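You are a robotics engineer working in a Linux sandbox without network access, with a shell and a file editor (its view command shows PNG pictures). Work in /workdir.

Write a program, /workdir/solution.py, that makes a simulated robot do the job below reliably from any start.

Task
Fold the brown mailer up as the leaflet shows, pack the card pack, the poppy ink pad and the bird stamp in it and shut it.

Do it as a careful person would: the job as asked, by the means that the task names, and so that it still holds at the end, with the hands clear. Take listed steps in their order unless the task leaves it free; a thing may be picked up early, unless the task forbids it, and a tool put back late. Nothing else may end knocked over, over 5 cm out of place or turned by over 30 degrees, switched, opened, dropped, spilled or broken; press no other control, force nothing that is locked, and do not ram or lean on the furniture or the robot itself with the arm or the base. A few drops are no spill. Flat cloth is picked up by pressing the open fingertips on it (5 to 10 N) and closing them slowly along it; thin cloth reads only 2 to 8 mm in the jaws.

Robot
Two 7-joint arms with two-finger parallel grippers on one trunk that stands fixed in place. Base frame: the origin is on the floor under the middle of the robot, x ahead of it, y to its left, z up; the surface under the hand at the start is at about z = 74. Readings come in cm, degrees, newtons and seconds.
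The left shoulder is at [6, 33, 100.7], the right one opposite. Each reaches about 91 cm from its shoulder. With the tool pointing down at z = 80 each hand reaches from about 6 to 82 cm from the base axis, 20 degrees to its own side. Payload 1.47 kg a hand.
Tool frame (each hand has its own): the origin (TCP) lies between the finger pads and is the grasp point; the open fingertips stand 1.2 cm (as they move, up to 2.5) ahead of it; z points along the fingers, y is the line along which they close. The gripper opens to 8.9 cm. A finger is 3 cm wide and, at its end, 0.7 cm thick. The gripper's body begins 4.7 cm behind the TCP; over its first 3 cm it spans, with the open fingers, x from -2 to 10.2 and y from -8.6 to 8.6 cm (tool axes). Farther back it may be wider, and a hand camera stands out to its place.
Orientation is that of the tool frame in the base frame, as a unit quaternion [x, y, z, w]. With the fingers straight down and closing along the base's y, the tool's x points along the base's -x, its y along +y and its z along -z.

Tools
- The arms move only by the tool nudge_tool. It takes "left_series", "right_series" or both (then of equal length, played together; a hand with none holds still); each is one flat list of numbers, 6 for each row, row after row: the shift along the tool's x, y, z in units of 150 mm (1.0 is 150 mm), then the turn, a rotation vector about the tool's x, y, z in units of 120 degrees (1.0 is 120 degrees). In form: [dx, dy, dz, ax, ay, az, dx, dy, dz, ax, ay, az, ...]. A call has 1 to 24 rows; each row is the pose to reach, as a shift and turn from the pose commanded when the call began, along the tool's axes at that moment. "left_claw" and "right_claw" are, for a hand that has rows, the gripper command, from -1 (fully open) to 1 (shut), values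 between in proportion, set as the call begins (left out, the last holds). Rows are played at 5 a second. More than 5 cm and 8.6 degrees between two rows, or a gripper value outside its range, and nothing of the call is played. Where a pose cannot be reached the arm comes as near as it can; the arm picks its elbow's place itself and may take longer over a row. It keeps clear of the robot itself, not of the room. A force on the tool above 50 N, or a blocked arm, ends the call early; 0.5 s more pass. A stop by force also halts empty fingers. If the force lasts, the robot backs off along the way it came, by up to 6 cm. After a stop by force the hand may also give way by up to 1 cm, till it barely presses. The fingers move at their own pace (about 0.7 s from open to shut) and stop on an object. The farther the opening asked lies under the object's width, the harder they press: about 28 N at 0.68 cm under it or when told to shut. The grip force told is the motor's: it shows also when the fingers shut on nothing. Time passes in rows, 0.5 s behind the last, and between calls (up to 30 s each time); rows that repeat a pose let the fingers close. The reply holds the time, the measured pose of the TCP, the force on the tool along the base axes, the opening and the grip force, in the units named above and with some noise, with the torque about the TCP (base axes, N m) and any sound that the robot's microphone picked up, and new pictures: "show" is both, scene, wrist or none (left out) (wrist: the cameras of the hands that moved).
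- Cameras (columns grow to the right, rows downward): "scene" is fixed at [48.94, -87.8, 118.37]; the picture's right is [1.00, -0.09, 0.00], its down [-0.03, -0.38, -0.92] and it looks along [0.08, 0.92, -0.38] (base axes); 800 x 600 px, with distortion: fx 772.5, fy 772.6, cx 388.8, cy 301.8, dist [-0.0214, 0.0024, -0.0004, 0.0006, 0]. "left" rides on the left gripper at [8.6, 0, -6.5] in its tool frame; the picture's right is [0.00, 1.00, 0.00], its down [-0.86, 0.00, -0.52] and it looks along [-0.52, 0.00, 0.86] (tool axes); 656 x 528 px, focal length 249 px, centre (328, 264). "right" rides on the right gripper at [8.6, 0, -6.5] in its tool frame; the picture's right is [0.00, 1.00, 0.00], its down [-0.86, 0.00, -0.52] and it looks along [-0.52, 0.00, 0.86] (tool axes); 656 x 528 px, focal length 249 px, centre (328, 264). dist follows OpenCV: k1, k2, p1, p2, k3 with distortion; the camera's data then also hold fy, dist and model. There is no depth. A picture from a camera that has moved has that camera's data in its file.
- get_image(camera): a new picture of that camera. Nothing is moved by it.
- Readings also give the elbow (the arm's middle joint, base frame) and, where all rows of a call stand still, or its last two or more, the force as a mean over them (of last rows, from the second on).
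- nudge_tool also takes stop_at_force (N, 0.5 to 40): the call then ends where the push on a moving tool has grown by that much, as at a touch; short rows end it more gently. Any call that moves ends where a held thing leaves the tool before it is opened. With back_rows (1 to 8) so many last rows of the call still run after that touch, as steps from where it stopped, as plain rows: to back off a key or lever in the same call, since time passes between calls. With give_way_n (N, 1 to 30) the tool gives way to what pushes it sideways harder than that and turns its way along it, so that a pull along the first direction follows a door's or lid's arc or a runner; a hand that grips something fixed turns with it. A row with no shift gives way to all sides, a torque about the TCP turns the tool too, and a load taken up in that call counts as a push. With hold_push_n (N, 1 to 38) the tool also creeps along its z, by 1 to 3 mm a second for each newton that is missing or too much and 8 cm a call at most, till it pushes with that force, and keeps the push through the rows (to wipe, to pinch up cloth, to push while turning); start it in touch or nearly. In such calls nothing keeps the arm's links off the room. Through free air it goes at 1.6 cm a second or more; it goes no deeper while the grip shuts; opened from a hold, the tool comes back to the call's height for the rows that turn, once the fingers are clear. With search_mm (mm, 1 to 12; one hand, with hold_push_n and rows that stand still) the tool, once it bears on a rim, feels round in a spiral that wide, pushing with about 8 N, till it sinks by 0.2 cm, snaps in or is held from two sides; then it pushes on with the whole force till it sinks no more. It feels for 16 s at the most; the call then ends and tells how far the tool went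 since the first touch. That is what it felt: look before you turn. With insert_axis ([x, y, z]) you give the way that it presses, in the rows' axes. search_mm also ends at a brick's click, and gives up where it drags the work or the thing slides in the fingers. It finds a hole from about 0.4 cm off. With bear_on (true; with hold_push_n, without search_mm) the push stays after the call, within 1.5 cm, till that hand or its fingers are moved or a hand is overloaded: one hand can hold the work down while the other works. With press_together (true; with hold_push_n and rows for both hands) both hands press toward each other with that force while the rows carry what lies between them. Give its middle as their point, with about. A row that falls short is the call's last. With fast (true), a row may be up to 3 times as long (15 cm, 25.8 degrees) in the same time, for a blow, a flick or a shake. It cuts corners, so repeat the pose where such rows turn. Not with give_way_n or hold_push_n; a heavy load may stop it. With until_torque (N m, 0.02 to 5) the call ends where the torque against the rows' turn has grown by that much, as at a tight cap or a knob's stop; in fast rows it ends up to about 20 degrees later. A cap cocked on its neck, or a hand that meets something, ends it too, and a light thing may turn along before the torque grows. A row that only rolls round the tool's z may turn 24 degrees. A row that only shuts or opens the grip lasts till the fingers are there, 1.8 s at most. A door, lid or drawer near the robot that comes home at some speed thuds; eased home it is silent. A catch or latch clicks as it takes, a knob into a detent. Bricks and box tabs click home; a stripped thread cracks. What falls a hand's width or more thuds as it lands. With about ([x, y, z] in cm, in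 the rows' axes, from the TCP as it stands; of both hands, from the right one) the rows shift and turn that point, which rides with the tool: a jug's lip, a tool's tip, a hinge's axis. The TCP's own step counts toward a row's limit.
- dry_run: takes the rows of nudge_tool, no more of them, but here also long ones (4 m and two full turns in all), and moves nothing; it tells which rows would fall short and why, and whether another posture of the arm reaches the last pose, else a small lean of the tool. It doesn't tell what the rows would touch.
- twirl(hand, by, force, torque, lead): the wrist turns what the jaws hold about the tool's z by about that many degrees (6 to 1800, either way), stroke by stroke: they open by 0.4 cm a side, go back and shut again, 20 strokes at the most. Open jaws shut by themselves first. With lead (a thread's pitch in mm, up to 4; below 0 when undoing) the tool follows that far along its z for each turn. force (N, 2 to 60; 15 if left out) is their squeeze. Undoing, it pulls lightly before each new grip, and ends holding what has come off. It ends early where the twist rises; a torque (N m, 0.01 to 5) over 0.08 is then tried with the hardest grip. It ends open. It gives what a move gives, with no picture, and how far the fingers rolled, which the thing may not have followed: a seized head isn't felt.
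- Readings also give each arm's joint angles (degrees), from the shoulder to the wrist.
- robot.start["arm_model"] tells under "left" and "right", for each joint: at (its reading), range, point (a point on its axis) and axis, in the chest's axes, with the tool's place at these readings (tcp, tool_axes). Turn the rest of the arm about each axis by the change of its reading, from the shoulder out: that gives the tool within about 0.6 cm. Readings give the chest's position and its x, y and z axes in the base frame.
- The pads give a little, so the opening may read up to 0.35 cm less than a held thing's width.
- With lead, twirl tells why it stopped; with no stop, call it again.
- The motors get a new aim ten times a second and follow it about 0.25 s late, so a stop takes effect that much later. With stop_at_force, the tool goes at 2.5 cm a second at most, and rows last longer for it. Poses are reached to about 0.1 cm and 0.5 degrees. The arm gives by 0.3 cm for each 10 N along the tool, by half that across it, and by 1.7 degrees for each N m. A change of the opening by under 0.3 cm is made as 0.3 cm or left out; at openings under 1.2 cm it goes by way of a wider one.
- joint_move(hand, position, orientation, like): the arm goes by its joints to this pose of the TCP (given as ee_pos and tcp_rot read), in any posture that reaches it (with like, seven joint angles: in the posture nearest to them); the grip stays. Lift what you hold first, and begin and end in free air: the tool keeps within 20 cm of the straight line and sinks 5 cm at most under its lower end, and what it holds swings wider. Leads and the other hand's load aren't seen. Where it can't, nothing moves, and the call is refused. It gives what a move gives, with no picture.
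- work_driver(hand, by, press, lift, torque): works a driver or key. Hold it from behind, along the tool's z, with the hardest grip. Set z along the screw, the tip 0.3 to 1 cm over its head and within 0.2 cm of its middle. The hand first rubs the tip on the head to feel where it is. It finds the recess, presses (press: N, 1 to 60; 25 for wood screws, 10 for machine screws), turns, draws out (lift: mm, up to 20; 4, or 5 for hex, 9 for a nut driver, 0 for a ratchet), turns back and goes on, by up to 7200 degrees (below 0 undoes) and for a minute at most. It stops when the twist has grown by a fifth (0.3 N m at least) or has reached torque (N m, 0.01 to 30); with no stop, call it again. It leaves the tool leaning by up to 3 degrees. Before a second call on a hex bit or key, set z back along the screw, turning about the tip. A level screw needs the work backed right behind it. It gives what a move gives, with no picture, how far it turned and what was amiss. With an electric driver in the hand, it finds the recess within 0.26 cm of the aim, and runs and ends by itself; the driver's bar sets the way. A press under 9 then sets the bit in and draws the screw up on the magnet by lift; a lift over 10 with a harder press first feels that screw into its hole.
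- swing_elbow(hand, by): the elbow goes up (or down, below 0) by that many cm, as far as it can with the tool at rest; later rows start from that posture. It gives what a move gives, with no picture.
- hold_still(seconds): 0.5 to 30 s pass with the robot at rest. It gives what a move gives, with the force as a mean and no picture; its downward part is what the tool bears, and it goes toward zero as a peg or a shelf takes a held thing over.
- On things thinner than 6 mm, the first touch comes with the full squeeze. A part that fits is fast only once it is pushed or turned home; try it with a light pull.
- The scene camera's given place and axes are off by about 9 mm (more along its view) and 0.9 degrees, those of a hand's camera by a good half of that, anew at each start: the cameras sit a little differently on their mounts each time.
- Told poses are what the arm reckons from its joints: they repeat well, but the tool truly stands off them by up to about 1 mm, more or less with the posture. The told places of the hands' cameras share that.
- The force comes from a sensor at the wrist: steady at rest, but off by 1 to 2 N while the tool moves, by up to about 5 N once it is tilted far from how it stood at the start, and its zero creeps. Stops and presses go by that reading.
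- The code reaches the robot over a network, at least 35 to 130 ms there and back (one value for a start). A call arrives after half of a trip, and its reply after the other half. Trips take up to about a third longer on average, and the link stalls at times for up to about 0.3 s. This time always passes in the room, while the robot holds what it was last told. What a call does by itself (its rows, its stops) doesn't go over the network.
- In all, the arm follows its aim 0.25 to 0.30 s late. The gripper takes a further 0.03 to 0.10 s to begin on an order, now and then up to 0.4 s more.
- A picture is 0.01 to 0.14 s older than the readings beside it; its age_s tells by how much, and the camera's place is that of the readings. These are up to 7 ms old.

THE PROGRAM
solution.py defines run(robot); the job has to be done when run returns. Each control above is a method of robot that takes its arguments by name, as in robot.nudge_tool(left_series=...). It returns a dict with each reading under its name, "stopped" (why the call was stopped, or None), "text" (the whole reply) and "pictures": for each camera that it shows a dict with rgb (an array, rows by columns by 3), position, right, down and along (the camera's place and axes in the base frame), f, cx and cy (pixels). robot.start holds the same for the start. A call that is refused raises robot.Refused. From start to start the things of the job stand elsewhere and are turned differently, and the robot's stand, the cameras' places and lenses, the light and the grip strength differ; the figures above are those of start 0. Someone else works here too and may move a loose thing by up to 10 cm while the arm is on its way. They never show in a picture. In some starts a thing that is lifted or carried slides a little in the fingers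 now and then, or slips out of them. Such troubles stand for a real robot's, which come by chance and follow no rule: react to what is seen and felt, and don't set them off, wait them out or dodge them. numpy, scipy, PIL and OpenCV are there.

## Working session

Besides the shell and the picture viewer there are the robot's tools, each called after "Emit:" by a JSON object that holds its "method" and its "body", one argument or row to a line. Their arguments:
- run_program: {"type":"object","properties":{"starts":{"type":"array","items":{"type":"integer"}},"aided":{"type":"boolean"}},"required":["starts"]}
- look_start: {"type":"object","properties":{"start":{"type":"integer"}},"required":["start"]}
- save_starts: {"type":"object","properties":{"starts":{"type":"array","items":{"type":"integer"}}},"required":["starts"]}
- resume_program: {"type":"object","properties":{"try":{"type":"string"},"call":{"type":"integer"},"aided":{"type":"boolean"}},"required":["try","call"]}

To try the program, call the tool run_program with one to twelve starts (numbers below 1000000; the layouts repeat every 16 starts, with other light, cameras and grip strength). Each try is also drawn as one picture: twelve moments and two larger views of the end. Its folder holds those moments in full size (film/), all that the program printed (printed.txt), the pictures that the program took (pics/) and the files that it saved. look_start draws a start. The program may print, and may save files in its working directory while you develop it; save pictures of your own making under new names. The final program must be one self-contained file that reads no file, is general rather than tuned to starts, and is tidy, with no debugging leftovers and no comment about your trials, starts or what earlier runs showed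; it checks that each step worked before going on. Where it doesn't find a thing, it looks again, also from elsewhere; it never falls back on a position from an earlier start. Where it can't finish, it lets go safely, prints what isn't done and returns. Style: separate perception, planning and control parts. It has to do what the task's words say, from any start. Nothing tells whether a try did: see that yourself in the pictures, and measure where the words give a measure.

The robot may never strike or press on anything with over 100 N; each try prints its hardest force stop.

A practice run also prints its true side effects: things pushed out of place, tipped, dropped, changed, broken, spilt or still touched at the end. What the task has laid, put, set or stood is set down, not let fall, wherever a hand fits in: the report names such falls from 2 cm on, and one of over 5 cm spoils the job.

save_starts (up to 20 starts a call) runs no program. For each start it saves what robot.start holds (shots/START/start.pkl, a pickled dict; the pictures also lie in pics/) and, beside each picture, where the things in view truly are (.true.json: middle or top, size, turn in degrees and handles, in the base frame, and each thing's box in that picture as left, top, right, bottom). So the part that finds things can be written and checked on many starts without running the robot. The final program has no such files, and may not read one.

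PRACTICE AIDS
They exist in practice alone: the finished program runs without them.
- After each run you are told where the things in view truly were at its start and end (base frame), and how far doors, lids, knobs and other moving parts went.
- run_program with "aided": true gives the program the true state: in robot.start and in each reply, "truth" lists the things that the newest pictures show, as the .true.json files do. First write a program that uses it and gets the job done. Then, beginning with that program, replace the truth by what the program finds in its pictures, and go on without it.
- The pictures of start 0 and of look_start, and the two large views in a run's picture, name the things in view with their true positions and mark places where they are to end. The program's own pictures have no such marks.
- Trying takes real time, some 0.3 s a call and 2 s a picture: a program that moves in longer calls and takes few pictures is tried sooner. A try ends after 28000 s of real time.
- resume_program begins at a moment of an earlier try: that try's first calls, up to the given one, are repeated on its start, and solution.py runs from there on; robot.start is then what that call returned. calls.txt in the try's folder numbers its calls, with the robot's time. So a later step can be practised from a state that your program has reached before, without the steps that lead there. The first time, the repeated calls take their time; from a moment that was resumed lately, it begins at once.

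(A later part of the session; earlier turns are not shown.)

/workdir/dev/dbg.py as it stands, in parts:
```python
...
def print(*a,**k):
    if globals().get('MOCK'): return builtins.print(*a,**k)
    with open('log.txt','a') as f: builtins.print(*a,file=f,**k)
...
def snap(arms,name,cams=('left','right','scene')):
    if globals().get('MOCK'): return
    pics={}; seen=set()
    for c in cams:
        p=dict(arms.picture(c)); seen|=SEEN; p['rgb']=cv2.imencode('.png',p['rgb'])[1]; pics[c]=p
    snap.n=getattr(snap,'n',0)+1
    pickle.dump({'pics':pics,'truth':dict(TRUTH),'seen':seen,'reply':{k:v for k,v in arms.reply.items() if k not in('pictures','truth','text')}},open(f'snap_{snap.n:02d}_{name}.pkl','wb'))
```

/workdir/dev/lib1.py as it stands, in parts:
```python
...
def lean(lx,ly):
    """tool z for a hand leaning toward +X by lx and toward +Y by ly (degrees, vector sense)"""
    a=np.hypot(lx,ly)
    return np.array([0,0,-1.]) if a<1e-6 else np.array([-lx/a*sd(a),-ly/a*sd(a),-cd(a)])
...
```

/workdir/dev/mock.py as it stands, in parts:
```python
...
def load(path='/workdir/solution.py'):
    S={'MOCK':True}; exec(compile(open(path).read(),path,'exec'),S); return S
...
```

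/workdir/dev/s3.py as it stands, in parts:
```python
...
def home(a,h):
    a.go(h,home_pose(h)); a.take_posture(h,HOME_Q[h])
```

```bash
cd /workdir; for d in $(ls -d runs/* | tail -12); do echo $d; grep -E "^(goal|start|survey2|off|TROUBLE)" $d/log.txt | cut -c1-150; done; cat runs/041*/log.txt | cut -c1-200
```

```text
runs/041_start0
goal [48.1 25.  74. ]
start #0 t0 | c=(54.5,7.8,74.1,-60.0,0)
survey2 #13 t19 | 
off #19 t31 | c=(49.6,22.2,74.2,-81.0,0)
off #25 t38 | c=(48.7,24.5,74.2,-87.0,0)
runs/041_start1
goal [51.5 25.  74. ]
start #0 t0 | c=(57.9,19.8,74.1,-87.0,0)
survey2 #13 t18 | 
off #19 t27 | c=(52.8,24.3,74.2,-88.0,0)
off #25 t34 | c=(51.9,24.8,74.2,-89.0,0)
runs/041_start12
goal [51.3 25.  74. ]
start #0 t0 | c=(57.7,14.1,74.1,-37.0,0)
survey2 #13 t19 | 
off #19 t30 | c=(53.0,23.1,74.2,-75.0,0)
off #25 t37 | 
runs/041_start13
goal [49.9 25.  74. ]
start #0 t0 | c=(56.3,26.2,74.1,-107.0,0)
survey2 #13 t16 | 
off #19 t24 | c=(51.6,25.4,74.2,-97.0,0)
off #25 t30 | c=(50.5,25.1,74.2,-93.0,0)
runs/041_start14
goal [47.7 25.  74. ]
start #0 t0 | c=(54.1,18.4,74.1,-78.0,0)
survey2 #13 t18 | 
off #19 t27 | c=(49.3,24.0,74.2,-85.0,0)
off #25 t33 | c=(48.4,24.8,74.2,-88.0,0)
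runs/041_start2
goal [46.7 25.  74. ]
start #0 t0 | c=(53.1,26.3,74.1,-106.0,0)
survey2 #13 t17 | 
off #19 t25 | c=(48.0,25.4,74.2,-95.0,0)
off #25 t32 | c=(47.1,25.1,74.2,-92.0,0)
runs/041_start20
goal [48.8 25.  74. ]
start #0 t0 | c=(55.2,17.9,74.1,-58.0,0)
survey2 #13 t18 | 
off #19 t28 | 
off #25 t35 | c=(49.8,24.7,74.2,-85.0,0)
runs/041_start26
goal [45.9 25.  74. ]
start #0 t0 | c=(52.3,16.2,74.1,-114.0,0)
survey2 #13 t17 | 
off #19 t27 | c=(47.6,24.2,74.2,-98.0,0)
off #25 t32 | c=(46.7,24.9,74.2,-94.0,0)
runs/041_start5
goal [46.7 25.  74. ]
start #0 t0 | c=(53.1,24.2,74.1,-118.0,0)
survey2 #13 t16 | 
off #19 t25 | c=(49.7,24.9,74.2,-103.0,0)
off #25 t31 | 
runs/041_start6
goal [51.4 25.  74. ]
start #0 t0 | c=(57.8,17.0,74.1,-55.0,0)
survey2 #13 t17 | 
off #19 t27 | c=(53.3,23.7,74.2,-80.0,0)
off #25 t33 | c=(52.5,24.7,74.2,-84.0,0)
runs/041_start8
goal [46.3 25.  74. ]
start #0 t0 | c=(52.7,9.4,74.1,-123.0,0)
survey2 #13 t17 | 
off #19 t28 | c=(48.3,23.7,74.2,-100.0,0)
off #25 t35 | c=(46.9,24.8,74.2,-94.0,0)
runs/041_start9
goal [46.3 25.  74. ]
start #0 t0 | c=(52.7,21.3,74.1,-100.0,0)
TROUBLE right hand out of reach, approached as far as the arm can: row 9 (row 9: joint 7 at its end (1 is at the shoulder); short by 2.8 cm and 4.0 de
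goal [48.1 25.  74. ]
start #0 t0 | c=(54.5,7.8,74.1,-60.0,0)
survey0 #7 t11 | 
survey1 #10 t14 | 
survey2 #13 t19 | 
on #15 t24 |l[-12.5 -0.6 0.9] F[-2.8 -1.4 10.5] |r[12.4 0.6 0.9] F[-0.5 -2.6 6.9] | 
dragged #16 t29 |l[-15.2 0.8 0.9] F[-0.5 -4.8 11.2] |r[9.1 -2.7 0.9] F[1.1 2.8 5.7] | c=(49.6,22.2,74.1,-81.0,0)
off #19 t31 | c=(49.6,22.2,74.2,-81.0,0)
on #21 t34 |l[-12.4 -0.2 0.9] F[-0.8 -2.9 10.5] |r[12.1 0.2 0.9] F[1.8 -2.2 6.6] | c=(49.6,22.2,74.1,-81.0,0)
dragged #22 t36 |l[-12.8 0.0 0.9] F[1.8 -4.7 11.1] |r[11.7 -0.9 0.9] F[0.2 2.1 4.3] | c=(48.7,24.5,74.1,-87.0,0)
off #25 t38 | c=(48.7,24.5,74.2,-87.0,0)
goal [51.5 25.  74. ]
start #0 t0 | c=(57.9,19.8,74.1,-87.0,0)
survey0 #7 t9 | 
survey1 #10 t13 | 
survey2 #13 t18 | 
on #15 t23 |l[-12.3 0.1 0.9] F[-0.6 -2.0 6.6] |r[12.3 0.1 0.9] F[0.7 -0.7 5.6] | 
dragged #16 t25 |l[-13.0 -0.7 0.9] F[1.4 0.3 8.0] |r[11.5 -1.5 0.9] F[1.4 2.8 5.1] | c=(52.9,24.2,74.1,-88.0,0)
off #19 t27 | c=(52.8,24.3,74.2,-88.0,0)
on #21 t30 |l[-12.3 0.0 0.9] F[-0.2 -3.5 9.5] |r[12.2 0.1 0.9] F[0.8 -0.8 5.6] | c=(52.8,24.3,74.1,-88.0,0)
dragged #22 t32 |l[-12.4 -0.0 0.9] F[2.1 1.9 7.4] |r[12.2 -0.3 0.9] F[0.9 2.4 4.2] | c=(52.0,24.8,74.1,-89.0,0)
off #25 t34 | c=(51.9,24.8,74.2,-89.0,0)
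goal [51.3 25.  74. ]
start #0 t0 | c=(57.7,14.1,74.1,-37.0,0)
survey0 #7 t10 | 
survey1 #10 t14 | 
survey2 #13 t19 | 
on #15 t24 |l[-12.6 -1.0 0.9] F[-2.9 -0.6 11.2] |r[12.8 1.1 0.9] F[0.3 -0.6 3.2] | 
dragged #16 t28 |l[-14.1 2.0 0.9] F[-0.5 -4.3 9.4] |r[9.6 -4.0 0.9] F[1.0 2.9 3.5] | c=(53.0,23.1,74.1,-75.0,0)
off #19 t30 | c=(53.0,23.1,74.2,-75.0,0)
on #21 t33 |l[-12.2 -0.3 0.9] F[0.4 -1.2 8.3] |r[12.2 0.4 0.9] F[0.6 -1.6 4.2] | c=(53.0,23.1,74.1,-75.0,0)
dragged #22 t35 |l[-12.5 0.4 0.9] F[0.3 -4.5 9.0] |r[11.7 -2.2 0.9] F[1.1 2.6 3.2] | c=(52.5,24.7,74.2,-83.0,0)
off #25 t37 | 
goal [49.9 25.  74. ]
start #0 t0 | c=(56.3,26.2,74.1,-107.0,0)
survey0 #7 t8 | 
survey1 #10 t11 | 
survey2 #13 t16 | 
on #15 t20 |l[-12.3 0.5 0.9] F[0.7 -3.4 7.8] |r[12.2 -0.4 0.8] F[0.2 0.2 4.3] | 
dragged #16 t22 |l[-11.7 -2.8 0.9] F[-1.3 3.2 6.8] |r[12.6 -0.3 0.9] F[1.0 -2.3 5.1] | c=(51.7,25.4,74.1,-97.0,0)
off #19 t24 | c=(51.6,25.4,74.2,-97.0,0)
on #21 t28 |l[-12.3 0.2 0.9] F[-1.0 -3.3 8.6] |r[12.2 -0.0 0.9] F[0.5 -0.2 3.5] | c=(51.6,25.4,74.1,-97.0,0)
dragged #22 t29 |l[-12.3 -0.8 0.9] F[-0.2 4.1 7.9] |r[12.2 -0.0 0.9] F[-0.3 -2.2 4.6] | c=(50.6,25.1,74.1,-93.0,0)
off #25 t30 | c=(50.5,25.1,74.2,-93.0,0)
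goal [47.7 25.  74. ]
start #0 t0 | c=(54.1,18.4,74.1,-78.0,0)
survey0 #7 t10 | 
survey1 #10 t13 | 
survey2 #13 t18 | 
on #15 t23 |l[-12.1 -0.3 0.9] F[-0.9 -3.9 8.9] |r[12.3 0.3 0.9] F[-0.2 -0.8 4.9] | 
dragged #16 t25 |l[-13.2 -0.5 0.9] F[-0.1 -5.3 11.5] |r[11.2 -2.2 0.9] F[0.4 2.6 5.3] | c=(49.3,24.0,74.1,-85.0,0)
off #19 t27 | c=(49.3,24.0,74.2,-85.0,0)
on #21 t30 |l[-12.2 -0.0 0.9] F[-1.9 -2.2 8.1] |r[12.2 0.1 0.9] F[0.0 -1.1 5.9] | c=(49.3,24.0,74.1,-85.0,0)
dragged #22 t31 |l[-12.3 -0.2 0.9] F[2.7 -1.1 9.2] |r[12.0 -0.7 0.9] F[0.7 2.1 4.5] | c=(48.4,24.7,74.1,-88.0,0)
off #25 t33 | c=(48.4,24.8,74.2,-88.0,0)
goal [46.7 25.  74. ]
start #0 t0 | c=(53.1,26.3,74.1,-106.0,0)
survey0 #7 t8 | 
survey1 #10 t11 | 
survey2 #13 t17 | 
on #15 t21 |l[-12.4 0.4 0.9] F[1.4 -1.8 8.2] |r[12.3 -0.4 0.9] F[2.5 -1.4 6.9] | 
dragged #16 t24 |l[-12.0 -1.9 0.9] F[-1.3 4.2 9.1] |r[12.6 -0.5 0.9] F[1.0 -3.4 7.5] | c=(48.0,25.4,74.1,-95.0,0)
off #19 t25 | c=(48.0,25.4,74.2,-95.0,0)
on #21 t29 |l[-12.4 0.2 0.9] F[-0.2 -3.7 11.4] |r[12.3 -0.2 0.9] F[1.8 -0.5 6.9] | c=(48.0,25.4,74.1,-95.0,0)
dragged #22 t30 |l[-12.4 -0.5 0.9] F[-1.1 4.7 8.7] |r[12.3 -0.2 0.9] F[-0.5 -1.9 7.9] | c=(47.2,25.1,74.1,-92.0,0)
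off #25 t32 | c=(47.1,25.1,74.2,-92.0,0)
goal [48.8 25.  74. ]
start #0 t0 | c=(55.2,17.9,74.1,-58.0,0)
survey0 #7 t10 | 
survey1 #10 t13 | 
survey2 #13 t18 | 
on #15 t23 |l[-12.4 -0.7 0.9] F[-1.4 -2.0 6.9] |r[12.5 0.7 0.9] F[0.0 -2.4 5.6] | 
dragged #16 t27 |l[-13.7 0.4 0.9] F[-1.2 -3.3 8.3] |r[10.5 -3.5 0.9] F[0.7 1.9 5.2] | c=(50.7,23.7,74.2,-80.0,0)
off #19 t28 | 
on #21 t32 |l[-12.3 -0.2 0.9] F[-0.6 -1.4 8.0] |r[12.2 0.3 0.9] F[-0.7 -0.4 5.0] | c=(50.7,23.7,74.1,-80.0,0)
dragged #22 t33 |l[-12.5 -0.0 0.9] F[0.6 -3.1 8.0] |r[11.8 -1.7 0.9] F[0.6 1.8 4.5] | c=(49.8,24.7,74.1,-85.0,0)
off #25 t35 | c=(49.8,24.7,74.2,-85.0,0)
goal [45.9 25.  74. ]
start #0 t0 | c=(52.3,16.2,74.1,-114.0,0)
survey0 #7 t9 | 
survey1 #10 t12 | 
survey2 #13 t17 | 
on #15 t22 |l[-12.4 0.5 0.9] F[0.4 -3.0 7.8] |r[12.4 -0.4 0.9] F[2.1 -1.3 7.6] | 
dragged #16 t25 |l[-12.9 -3.1 0.9] F[-1.4 3.0 6.8] |r[11.5 -0.3 0.9] F[2.0 -4.5 9.1] | c=(47.6,24.2,74.1,-98.0,0)
off #19 t27 | c=(47.6,24.2,74.2,-98.0,0)
on #21 t30 |l[-12.3 0.2 0.9] F[-0.2 -3.3 10.0] |r[12.3 -0.2 0.9] F[1.1 -2.1 7.2] | c=(47.6,24.2,74.1,-98.0,0)
dragged #22 t31 |l[-12.4 -1.3 0.9] F[0.2 3.6 7.0] |r[12.2 0.1 0.9] F[2.4 -2.5 8.1] | c=(46.7,24.9,74.1,-94.0,0)
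off #25 t32 | c=(46.7,24.9,74.2,-94.0,0)
goal [46.7 25.  74. ]
start #0 t0 | c=(53.1,24.2,74.1,-118.0,0)
survey0 #7 t8 | 
survey1 #10 t11 | 
survey2 #13 t16 | 
on #15 t21 |l[-12.4 0.6 0.9] F[1.8 -1.4 7.9] |r[12.4 -0.7 0.9] F[3.3 -1.8 5.9] | 
dragged #16 t24 |l[-11.4 -5.6 0.9] F[-0.9 3.4 6.8] |r[12.5 -0.2 0.9] F[1.5 -3.6 6.6] | c=(49.7,25.0,74.2,-104.0,0)
off #19 t25 | c=(49.7,24.9,74.2,-103.0,0)
on #21 t28 |l[-12.3 0.3 0.9] F[0.6 -3.1 9.8] |r[12.3 -0.4 0.9] F[1.7 -1.7 5.6] | c=(49.7,24.9,74.1,-103.0,0)
dragged #22 t30 |l[-12.0 -2.8 0.9] F[-0.3 3.5 6.9] |r[12.4 -0.0 0.9] F[1.5 -3.4 5.9] | c=(48.2,25.1,74.2,-98.0,0)
off #25 t31 | 
goal [51.4 25.  74. ]
start #0 t0 | c=(57.8,17.0,74.1,-55.0,0)
survey0 #7 t9 | 
survey1 #10 t12 | 
survey2 #13 t17 | 
on #15 t22 |l[-12.2 -0.7 0.9] F[-0.4 -2.4 8.4] |r[12.3 0.7 0.9] F[-0.2 -2.7 6.3] | 
dragged #16 t25 |l[-13.6 0.8 0.9] F[-0.6 -4.1 10.1] |r[10.3 -3.8 0.9] F[0.4 2.9 4.9] | c=(53.3,23.7,74.1,-79.0,0)
off #19 t27 | c=(53.3,23.7,74.2,-80.0,0)
on #21 t30 |l[-12.3 -0.2 0.9] F[-0.7 -4.1 10.6] |r[12.1 0.2 0.9] F[1.8 -1.4 6.2] | c=(53.3,23.7,74.1,-80.0,0)
dragged #22 t31 |l[-12.5 0.2 0.9] F[1.6 -4.5 10.5] |r[11.7 -2.1 0.9] F[0.3 2.5 4.8] | c=(52.5,24.6,74.1,-84.0,0)
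off #25 t33 | c=(52.5,24.7,74.2,-84.0,0)
goal [46.3 25.  74. ]
start #0 t0 | c=(52.7,9.4,74.1,-123.0,0)
survey0 #7 t9 | 
survey1 #10 t12 | 
survey2 #13 t17 | 
on #15 t22 |l[-12.5 0.8 0.9] F[0.1 0.1 6.1] |r[12.5 -0.7 0.9] F[3.0 -1.6 8.8] | 
dragged #16 t27 |l[-13.2 -3.9 0.9] F[-1.0 4.8 6.2] |r[10.9 -0.4 0.9] F[1.8 -3.7 8.5] | c=(48.3,23.7,74.1,-100.0,0)
off #19 t28 | c=(48.3,23.7,74.2,-100.0,0)
on #21 t32 |l[-12.3 0.3 0.9] F[1.0 -1.5 8.6] |r[12.2 -0.2 0.9] F[1.4 -0.7 5.1] | c=(48.3,23.7,74.1,-100.0,0)
dragged #22 t33 |l[-12.5 -1.0 1.0] F[-0.4 5.2 6.9] |r[12.0 0.1 0.9] F[2.7 -2.8 6.8] | c=(46.9,24.8,74.1,-94.0,0)
off #25 t35 | c=(46.9,24.8,74.2,-94.0,0)
goal [46.3 25.  74. ]
start #0 t0 | c=(52.7,21.3,74.1,-100.0,0)
TROUBLE right hand out of reach, approached as far as the arm can: row 9 (row 9: joint 7 at its end (1 is at the shoulder); short by 2.8 cm and 4.0 degrees) [26 -4 -29 117 22 70 -124] [-126 -94 52 114
ABORT #1 t4 |l[-5.6 -2.7 24.1] F[0.2 0.0 0.1] |r[51.0 5.8 22.1] F[0.3 0.2 -0.2] |  <right hand out of reach, approached as far as the arm can: row 9 (row 9: joint 7 at its end (1 is at the shoul>
```

```bash
cd /workdir
cat > dev/snaps.py <<'E'
import glob,pickle,cv2,numpy as np
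def snaps(run,name='*'):
    for f in sorted(glob.glob(f'{run}/snap_*_{name}.pkl')):
        s=pickle.load(open(f,'rb')); s['file']=f
        for p in s['pics'].values(): p['rgb']=cv2.imdecode(p['rgb'],1)
        yield s
def montage(ims,n,path,scale=1):
    ims=[cv2.resize(i,(int(656*scale),int(528*scale)),interpolation=cv2.INTER_AREA) if scale else i for i in ims]
    while len(ims)%n: ims.append(ims[0]*0)
    cv2.imwrite(path,np.vstack([np.hstack(ims[i:i+n]) for i in range(0,len(ims),n)])[...,::-1])
E
python3 -c "
import sys; sys.path.insert(0,'dev')
from snaps import *
ims=[]
for r in (0,6,26):
    S=list(snaps(f'runs/041_start{r}','survey*')); ims+=[s['pics'][h]['rgb'] for s in S for h in ('left','right')]
print({k:v for k,v in S[0]['pics']['left'].items() if k!='rgb'})
montage(ims,6,'v/a.png',.48)"
```

```text
{'position': array([ 54.14,  27.1 , 108.13]), 'right': array([-1.0e+00,  6.0e-04, -2.1e-03]), 'down': array([5.000e-04, 9.999e-01, 1.440e-02]), 'along': array([ 0.0021,  0.0144, -0.9999]), 'f': 248.6, 'cx': 328.0, 'cy': 264.0, 'age_s': 0.02}
```

View /workdir/v/a.png

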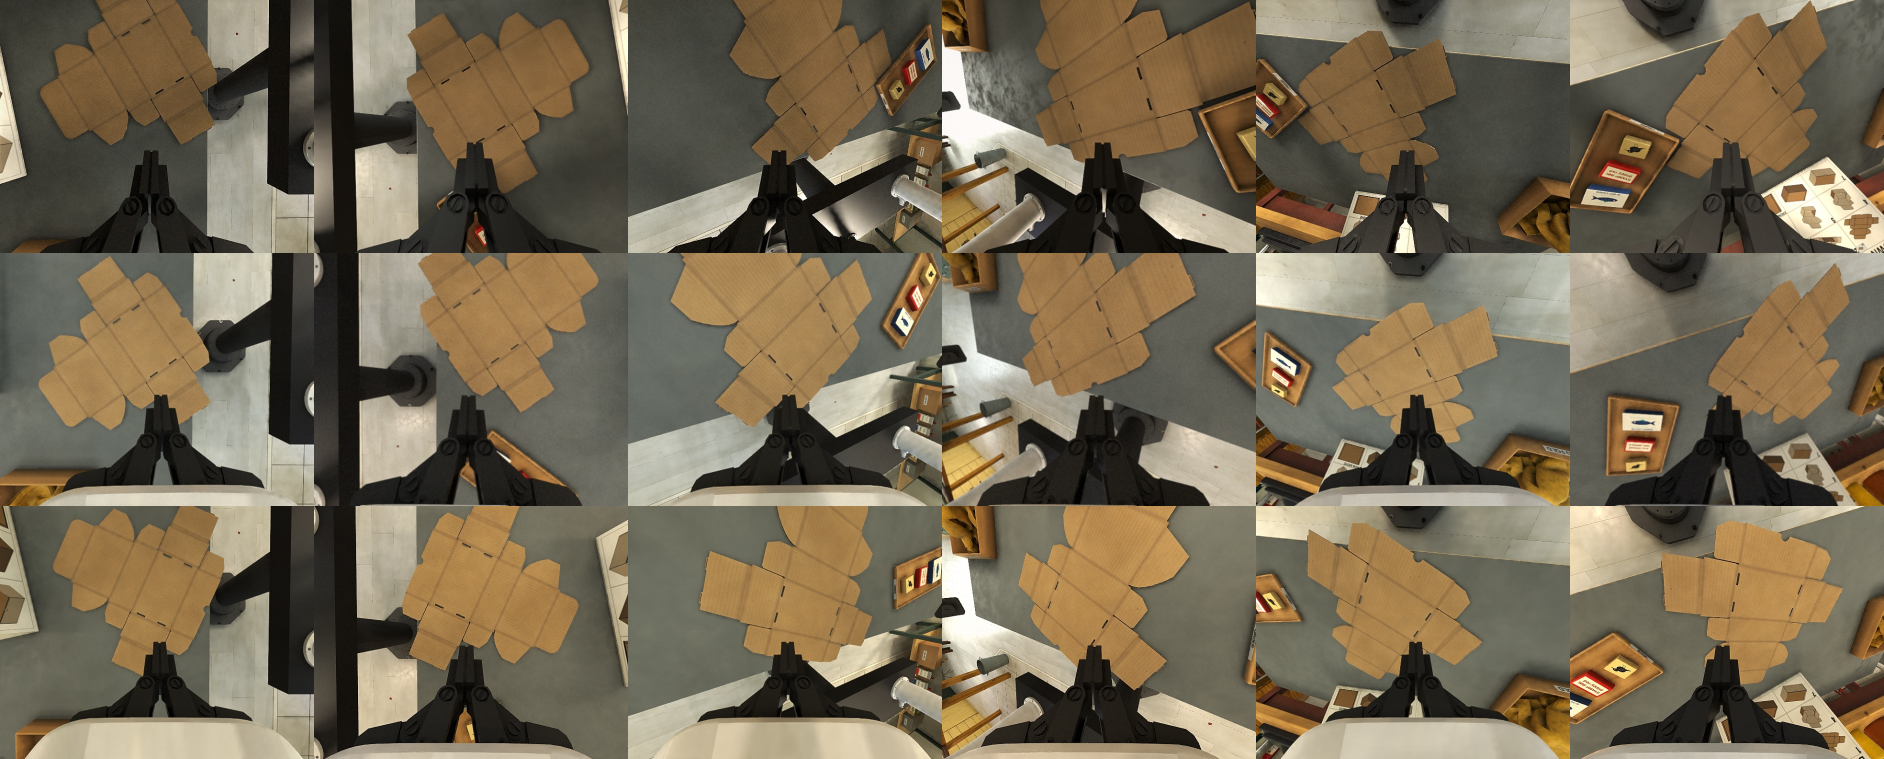

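```bash
cd /workdir && cat mk.sh lg.sh sh.sh && cat src/a_geo.py src/b_ctl.py
```

```text
#!/bin/bash
cd /workdir; cat src/a_geo.py src/b_ctl.py dev/dbg.py "$@" > solution.py; python3 -m py_compile solution.py
#!/bin/bash
cd /workdir; date; d=$(ls -d runs/* | tail -1); echo $d; find $d -name 'log.txt' -exec cat {} \; | cut -c1-${1:-260}; grep -A12 Traceback $d/printed.txt
true
#!/bin/bash
# montage of the kept pictures of the last run -> v/m.png ; args: scale, optional name filters
cd /workdir; python3 - "$@" <<'P'
import sys,glob,cv2,numpy as np
d=sorted(glob.glob('runs/*'))[-1]; a=sys.argv[1:]; s=float(a[0]) if a else .7
fs=sorted(glob.glob(d+'/**/k_*.png',recursive=True))
if a[1:]: fs=[f for f in fs if any(x in f.split('/')[-1] for x in a[1:])]
ims=[]
for f in fs:
    im=cv2.imread(f); im=np.clip(255*(im/255.)**.75,0,255).astype(np.uint8); im=cv2.resize(im,(int(800*s),int(600*s)),interpolation=cv2.INTER_AREA); cv2.putText(im,f.split('/')[-1][2:-4],(4,16),0,.55,(0,255,255),2); ims.append(im)
n=2 if len(ims) in(2,4) else min(3,len(ims))
while len(ims)%n: ims.append(ims[0]*0)
cv2.imwrite('v/m.png',np.vstack([np.hstack(ims[i:i+n]) for i in range(0,len(ims),n)]))
P
import cv2
import numpy as np
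from scipy.spatial.transform import Rotation


# ======================================================================
# Geometry
# ======================================================================

HANDS = ("left", "right")
SIDE = {"left": -1, "right": 1}
OTHER = {"left": "right", "right": "left"}
UP = np.array([0.0, 0.0, 1.0])
TOOL_DOWN = np.diag([-1.0, 1.0, -1.0])


def sin(degrees):
    return np.sin(np.radians(degrees))


def cos(degrees):
    return np.cos(np.radians(degrees))


def unit(vector):
    vector = np.asarray(vector, float)
    return vector / np.linalg.norm(vector)


def turn_about(axis, degrees):
    return Rotation.from_rotvec(unit(axis) * np.radians(degrees)).as_matrix()


def angle_between(first, second):
    return np.degrees(Rotation.from_matrix(first.T @ second).magnitude())


def tip_ahead(opening):
    """How far the fingertips stand ahead of the TCP at this opening."""
    return 5.5 * np.sqrt(1 - ((opening / 2 - 0.9) / 5.5) ** 2) - 2.99


class Pose:
    """Place and axes of a tool in the base frame."""

    def __init__(self, place, axes):
        self.place = np.asarray(place, float)
        self.axes = axes

    def shifted(self, shift):
        return Pose(self.place + np.asarray(shift, float), self.axes)

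    def raised(self, height):
        return self.shifted(UP * height)

    def backed(self, distance):
        return self.shifted(-distance * self.axes[:, 2])

    def turned(self, pivot, axis, degrees):
        turn = turn_about(axis, degrees)
        return Pose(pivot + turn @ (self.place - pivot), turn @ self.axes)

    def pushing(self, force):
        """The aim that makes the yielding arm push with this force from here."""
        force = np.asarray(force, float)
        along = (force @ self.axes[:, 2]) * self.axes[:, 2]
        return self.shifted(0.045 * along + 0.09 * (force - along))

    def tip(self, opening=0.0):
        return self.place + tip_ahead(opening) * self.axes[:, 2]


class Frame:
    """Axes on the table top. For the mailer: origin under the middle of its
    floor, X to the right, Y toward the lid."""

    def __init__(self, x, y, yaw, z):
        self.origin = np.array([x, y, z], float)
        self.yaw = yaw
        self.axes = turn_about(UP, yaw)

    def point(self, *local):
        return self.origin + self.vector(*local)

    def vector(self, *local):
        return self.axes @ np.array(local, float)

    def local(self, point):
        return (np.asarray(point) - self.origin) @ self.axes

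    def hand(self, hand, tip, lean=(0, 0), spin=0, opening=0.0):
        """The pose that puts the middle of the fingertips at a local point.

        lean: degrees by which the wrist leans toward local X and Y.
        spin: 0 has the hand's camera toward -Y, 90 toward the other arm.
        """
        tilt = Rotation.from_rotvec(np.radians([-lean[1], lean[0], 0])).as_matrix()
        axes = self.axes @ tilt @ turn_about(UP, 90 - SIDE[hand] * spin) @ TOOL_DOWN
        return Pose(self.point(*tip) - tip_ahead(opening) * axes[:, 2], axes)

    def touch(self, hand, spot, lean=(0, 0), spin=0, opening=0.0):
        """Like hand, but the height is that of the fingers' lowest corner."""
        pose = self.hand(hand, spot, lean, spin, opening)
        return pose.raised(1.5 * abs(pose.axes[2, 0]) + (opening / 2 + 0.7) * abs(pose.axes[2, 1]))


# ======================================================================
# The mailer
# ======================================================================

CARD = 0.3
HALF_LENGTH = 9.83
HALF_DEPTH = 6.15
EAR_HINGE = 9.49
WING_HINGE = 8.62
WALL = 7.25
LID_HINGE = 13.48
TUCK_HINGE = 25.38


def mirrored(half):
    return half + [(-x, y) for x, y in reversed(half)]


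def panel_table():
    """name: (parent, point on the hinge, hinge axis, outline in the flat blank)."""
    panels = {
        "floor": (None, None, None, mirrored([(HALF_LENGTH, -HALF_DEPTH), (HALF_LENGTH, HALF_DEPTH)])),
        "front wall": ("floor", (0, -HALF_DEPTH), (-1, 0), mirrored(
            [(0.4, -12.35), (0.85, -12.7), (1.05, -13.35), (EAR_HINGE, -13.35), (EAR_HINGE, -HALF_DEPTH)])),
        "back wall": ("floor", (0, HALF_DEPTH), (1, 0), mirrored([(EAR_HINGE, HALF_DEPTH), (EAR_HINGE, LID_HINGE)])),
        "lid": ("back wall", (0, LID_HINGE), (1, 0), mirrored([(WING_HINGE, LID_HINGE), (WING_HINGE, TUCK_HINGE)])),
        "tuck flap": ("lid", (0, TUCK_HINGE), (1, 0), mirrored(
            [(8.3, TUCK_HINGE), (8.3, 30.4), (8.05, 31.35), (7.35, 32.05), (6.4, 32.3)])),
    }
    ear = [(EAR_HINGE, 6.45), (14.8, 6.45), (15.15, 6.9), (15.15, 11.65), (12.7, 13.0), (EAR_HINGE, 13.2)]
    right = {
        "front ear": ("front wall", EAR_HINGE, [(x, -y) for x, y in reversed(ear)]),
        "back ear": ("back wall", EAR_HINGE, ear),
        "lid wing": ("lid", WING_HINGE, [(WING_HINGE, 13.7), (9.6, 13.8), (10.8, 14.2), (12, 15), (13.3, 16.3),
                                         (14.4, 17.8), (15.15, 19), (15.15, 22.6), (WING_HINGE, 25.05)]),
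        "outer wall": ("floor", HALF_LENGTH, [(HALF_LENGTH, -6.25), (17.14, -6.25), (17.14, 6.25), (HALF_LENGTH, 6.25)]),
        "wall top": ("outer wall", 17.14, [(17.14, -5.9), (17.82, -5.9), (17.82, 5.9), (17.14, 5.9)]),
        "inner wall": ("wall top", 17.82, [(17.82, -5.9), (24.9, -5.55), (24.9, 5.55), (17.82, 5.9)]),
    }
    for hand, side in SIDE.items():
        for name, (parent, hinge, outline) in right.items():
            parent = f"{hand} {parent}" if parent in right else parent
            panels[f"{hand} {name}"] = (parent, (side * hinge, 0), (0, -side),
                                        [(side * x, y) for x, y in outline[::side]])
    return panels


PANELS = panel_table()


def fold(angles):
    """name: (turn, shift) that takes a point of the flat blank to its folded place."""
    placed = {}
    for name, (parent, hinge, axis, _) in PANELS.items():
        if parent is None:
            placed[name] = (np.eye(3), np.zeros(3))
            continue
        turn = turn_about((*axis, 0), angles.get(name, 0.0))
        pivot = np.array([*hinge, CARD / 2])
        outer, shift = placed[parent]
        placed[name] = (outer @ turn, outer @ (pivot - turn @ pivot) + shift)
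    return placed


# ======================================================================
# Control
# ======================================================================

class Trouble(Exception):
    """A step did not go as planned."""


def lean_and_heading(hand, axes):
    """Splits a tool's orientation into a lean from upright and a heading that
    runs on without a jump over the wrist's range."""
    across = np.cross(-UP, axes[:, 2])
    size = np.linalg.norm(across)
    lean = across / size * np.arctan2(size, -axes[2, 2]) if size > 1e-9 else np.zeros(3)
    level = Rotation.from_rotvec(-lean).as_matrix() @ axes @ TOOL_DOWN.T
    heading = -SIDE[hand] * np.degrees(np.arctan2(level[1, 0], level[0, 0]))
    return lean, -SIDE[hand] * ((heading + 50) % 360 - 50)


def rows_through(hand, start, poses, step, swing=8.0):
    """Rows from start through the poses, no longer than step cm and swing degrees."""
    rows = []
    for goal in poses:
        lean0, heading0 = lean_and_heading(hand, start.axes)
        lean1, heading1 = lean_and_heading(hand, goal.axes)
        turn = np.hypot(np.degrees(np.linalg.norm(lean1 - lean0)), heading1 - heading0)
        count = max(1, int(np.ceil(max(np.linalg.norm(goal.place - start.place) / step, turn / swing))))
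        while True:
            leg = [Pose(start.place + (goal.place - start.place) * share,
                        Rotation.from_rotvec(lean0 + (lean1 - lean0) * share).as_matrix()
                        @ turn_about(UP, heading0 + (heading1 - heading0) * share) @ TOOL_DOWN)
                   for share in np.linspace(0, 1, count + 1)]
            if max(angle_between(a.axes, b.axes) for a, b in zip(leg, leg[1:])) <= swing + 0.3:
                break
            count += 1
        rows += leg[1:]
        start = goal
    return rows


class Arms:
    """Moves the two hands through poses given in the base frame."""

    def __init__(self, robot):
        self.robot = robot
        self.reply = robot.start
        self.aim = {hand: self.pose(hand) for hand in HANDS}

    def pose(self, hand):
        return Pose(self.reply[f"{hand}_ee_pos"], Rotation.from_quat(self.reply[f"{hand}_tcp_rot"]).as_matrix())

    def force(self, hand):
        return np.array(self.reply[f"{hand}_ft_force"], float)

    def opening(self, hand):
        return self.reply[f"{hand}_width"]

    def picture(self, camera):
        return self.call("get_image", camera=camera)["pictures"][camera]

    def call(self, name, **arguments):
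        try:
            reply = getattr(self.robot, name)(**arguments)
        except self.robot.Refused as refusal:
            raise Trouble(f"the robot refused {name}: {refusal}") from refusal
        self.reply = {**self.reply, **reply}
        return reply

    def wait(self, seconds):
        self.call("hold_still", seconds=seconds)

    def move(self, paths, step=4.5, openings=None, **options):
        """Takes each hand in paths through its poses. True if a force stop that
        was asked for ended the move; any other early end raises Trouble."""
        rows = {hand: rows_through(hand, self.aim[hand], poses, step) for hand, poses in paths.items()}
        for hand, opening in (openings or {}).items():
            options[f"{hand}_claw"] = float(np.clip(1 - 2 * opening / 8.9, -1, 1))
        while any(rows.values()):
            count = min(24, max(len(left_over) for left_over in rows.values()))
            batch = {hand: (left_over + [(left_over or [self.aim[hand]])[-1]] * count)[:count]
                     for hand, left_over in rows.items()}
            series = {f"{hand}_series": self.series(hand, poses) for hand, poses in batch.items()}
            reply = self.call("nudge_tool", **series, **options)
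            short = [f"{key}: {reply[key]}" for key in reply if key.endswith("the arm can")]
            stopped = reply["stopped"] or ""
            if not stopped and not short:
                self.aim.update({hand: poses[-1] for hand, poses in batch.items()})
                rows = {hand: left_over[count:] for hand, left_over in rows.items()}
                continue
            self.aim.update({hand: self.pose(hand) for hand in rows})
            if "as much as was asked" in stopped:
                return True
            if "held thing" not in stopped:
                raise Trouble(stopped or short[0])
            done = int(stopped.split("row ")[1].split()[0])
            rows = {hand: rows_through(hand, self.aim[hand], [batch[hand][done - 1]], step) + left_over[done:]
                    for hand, left_over in rows.items()}
        return False

    def series(self, hand, poses):
        start = self.aim[hand]
        numbers = []
        for pose in poses:
            numbers += list(start.axes.T @ (pose.place - start.place) / 15)
            numbers += list(np.degrees(Rotation.from_matrix(start.axes.T @ pose.axes).as_rotvec()) / 120)
        return [float(number) for number in numbers]

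    def go(self, hand, *poses, opening=None, **options):
        return self.move({hand: poses}, openings=None if opening is None else {hand: opening}, **options)

    def grip(self, hand, opening, rows=3):
        self.go(hand, *[self.aim[hand]] * rows, opening=opening)
        return self.opening(hand)

    def take_posture(self, hand, joints):
        """Puts the elbow back near this posture while the tool keeps its pose."""
        pose = self.aim[hand]
        self.call("joint_move", hand=hand, position=[float(v) for v in pose.place], like=[float(v) for v in joints],
                  orientation=[float(v) for v in Rotation.from_matrix(pose.axes).as_quat()])
        self.aim[hand] = self.pose(hand)
```

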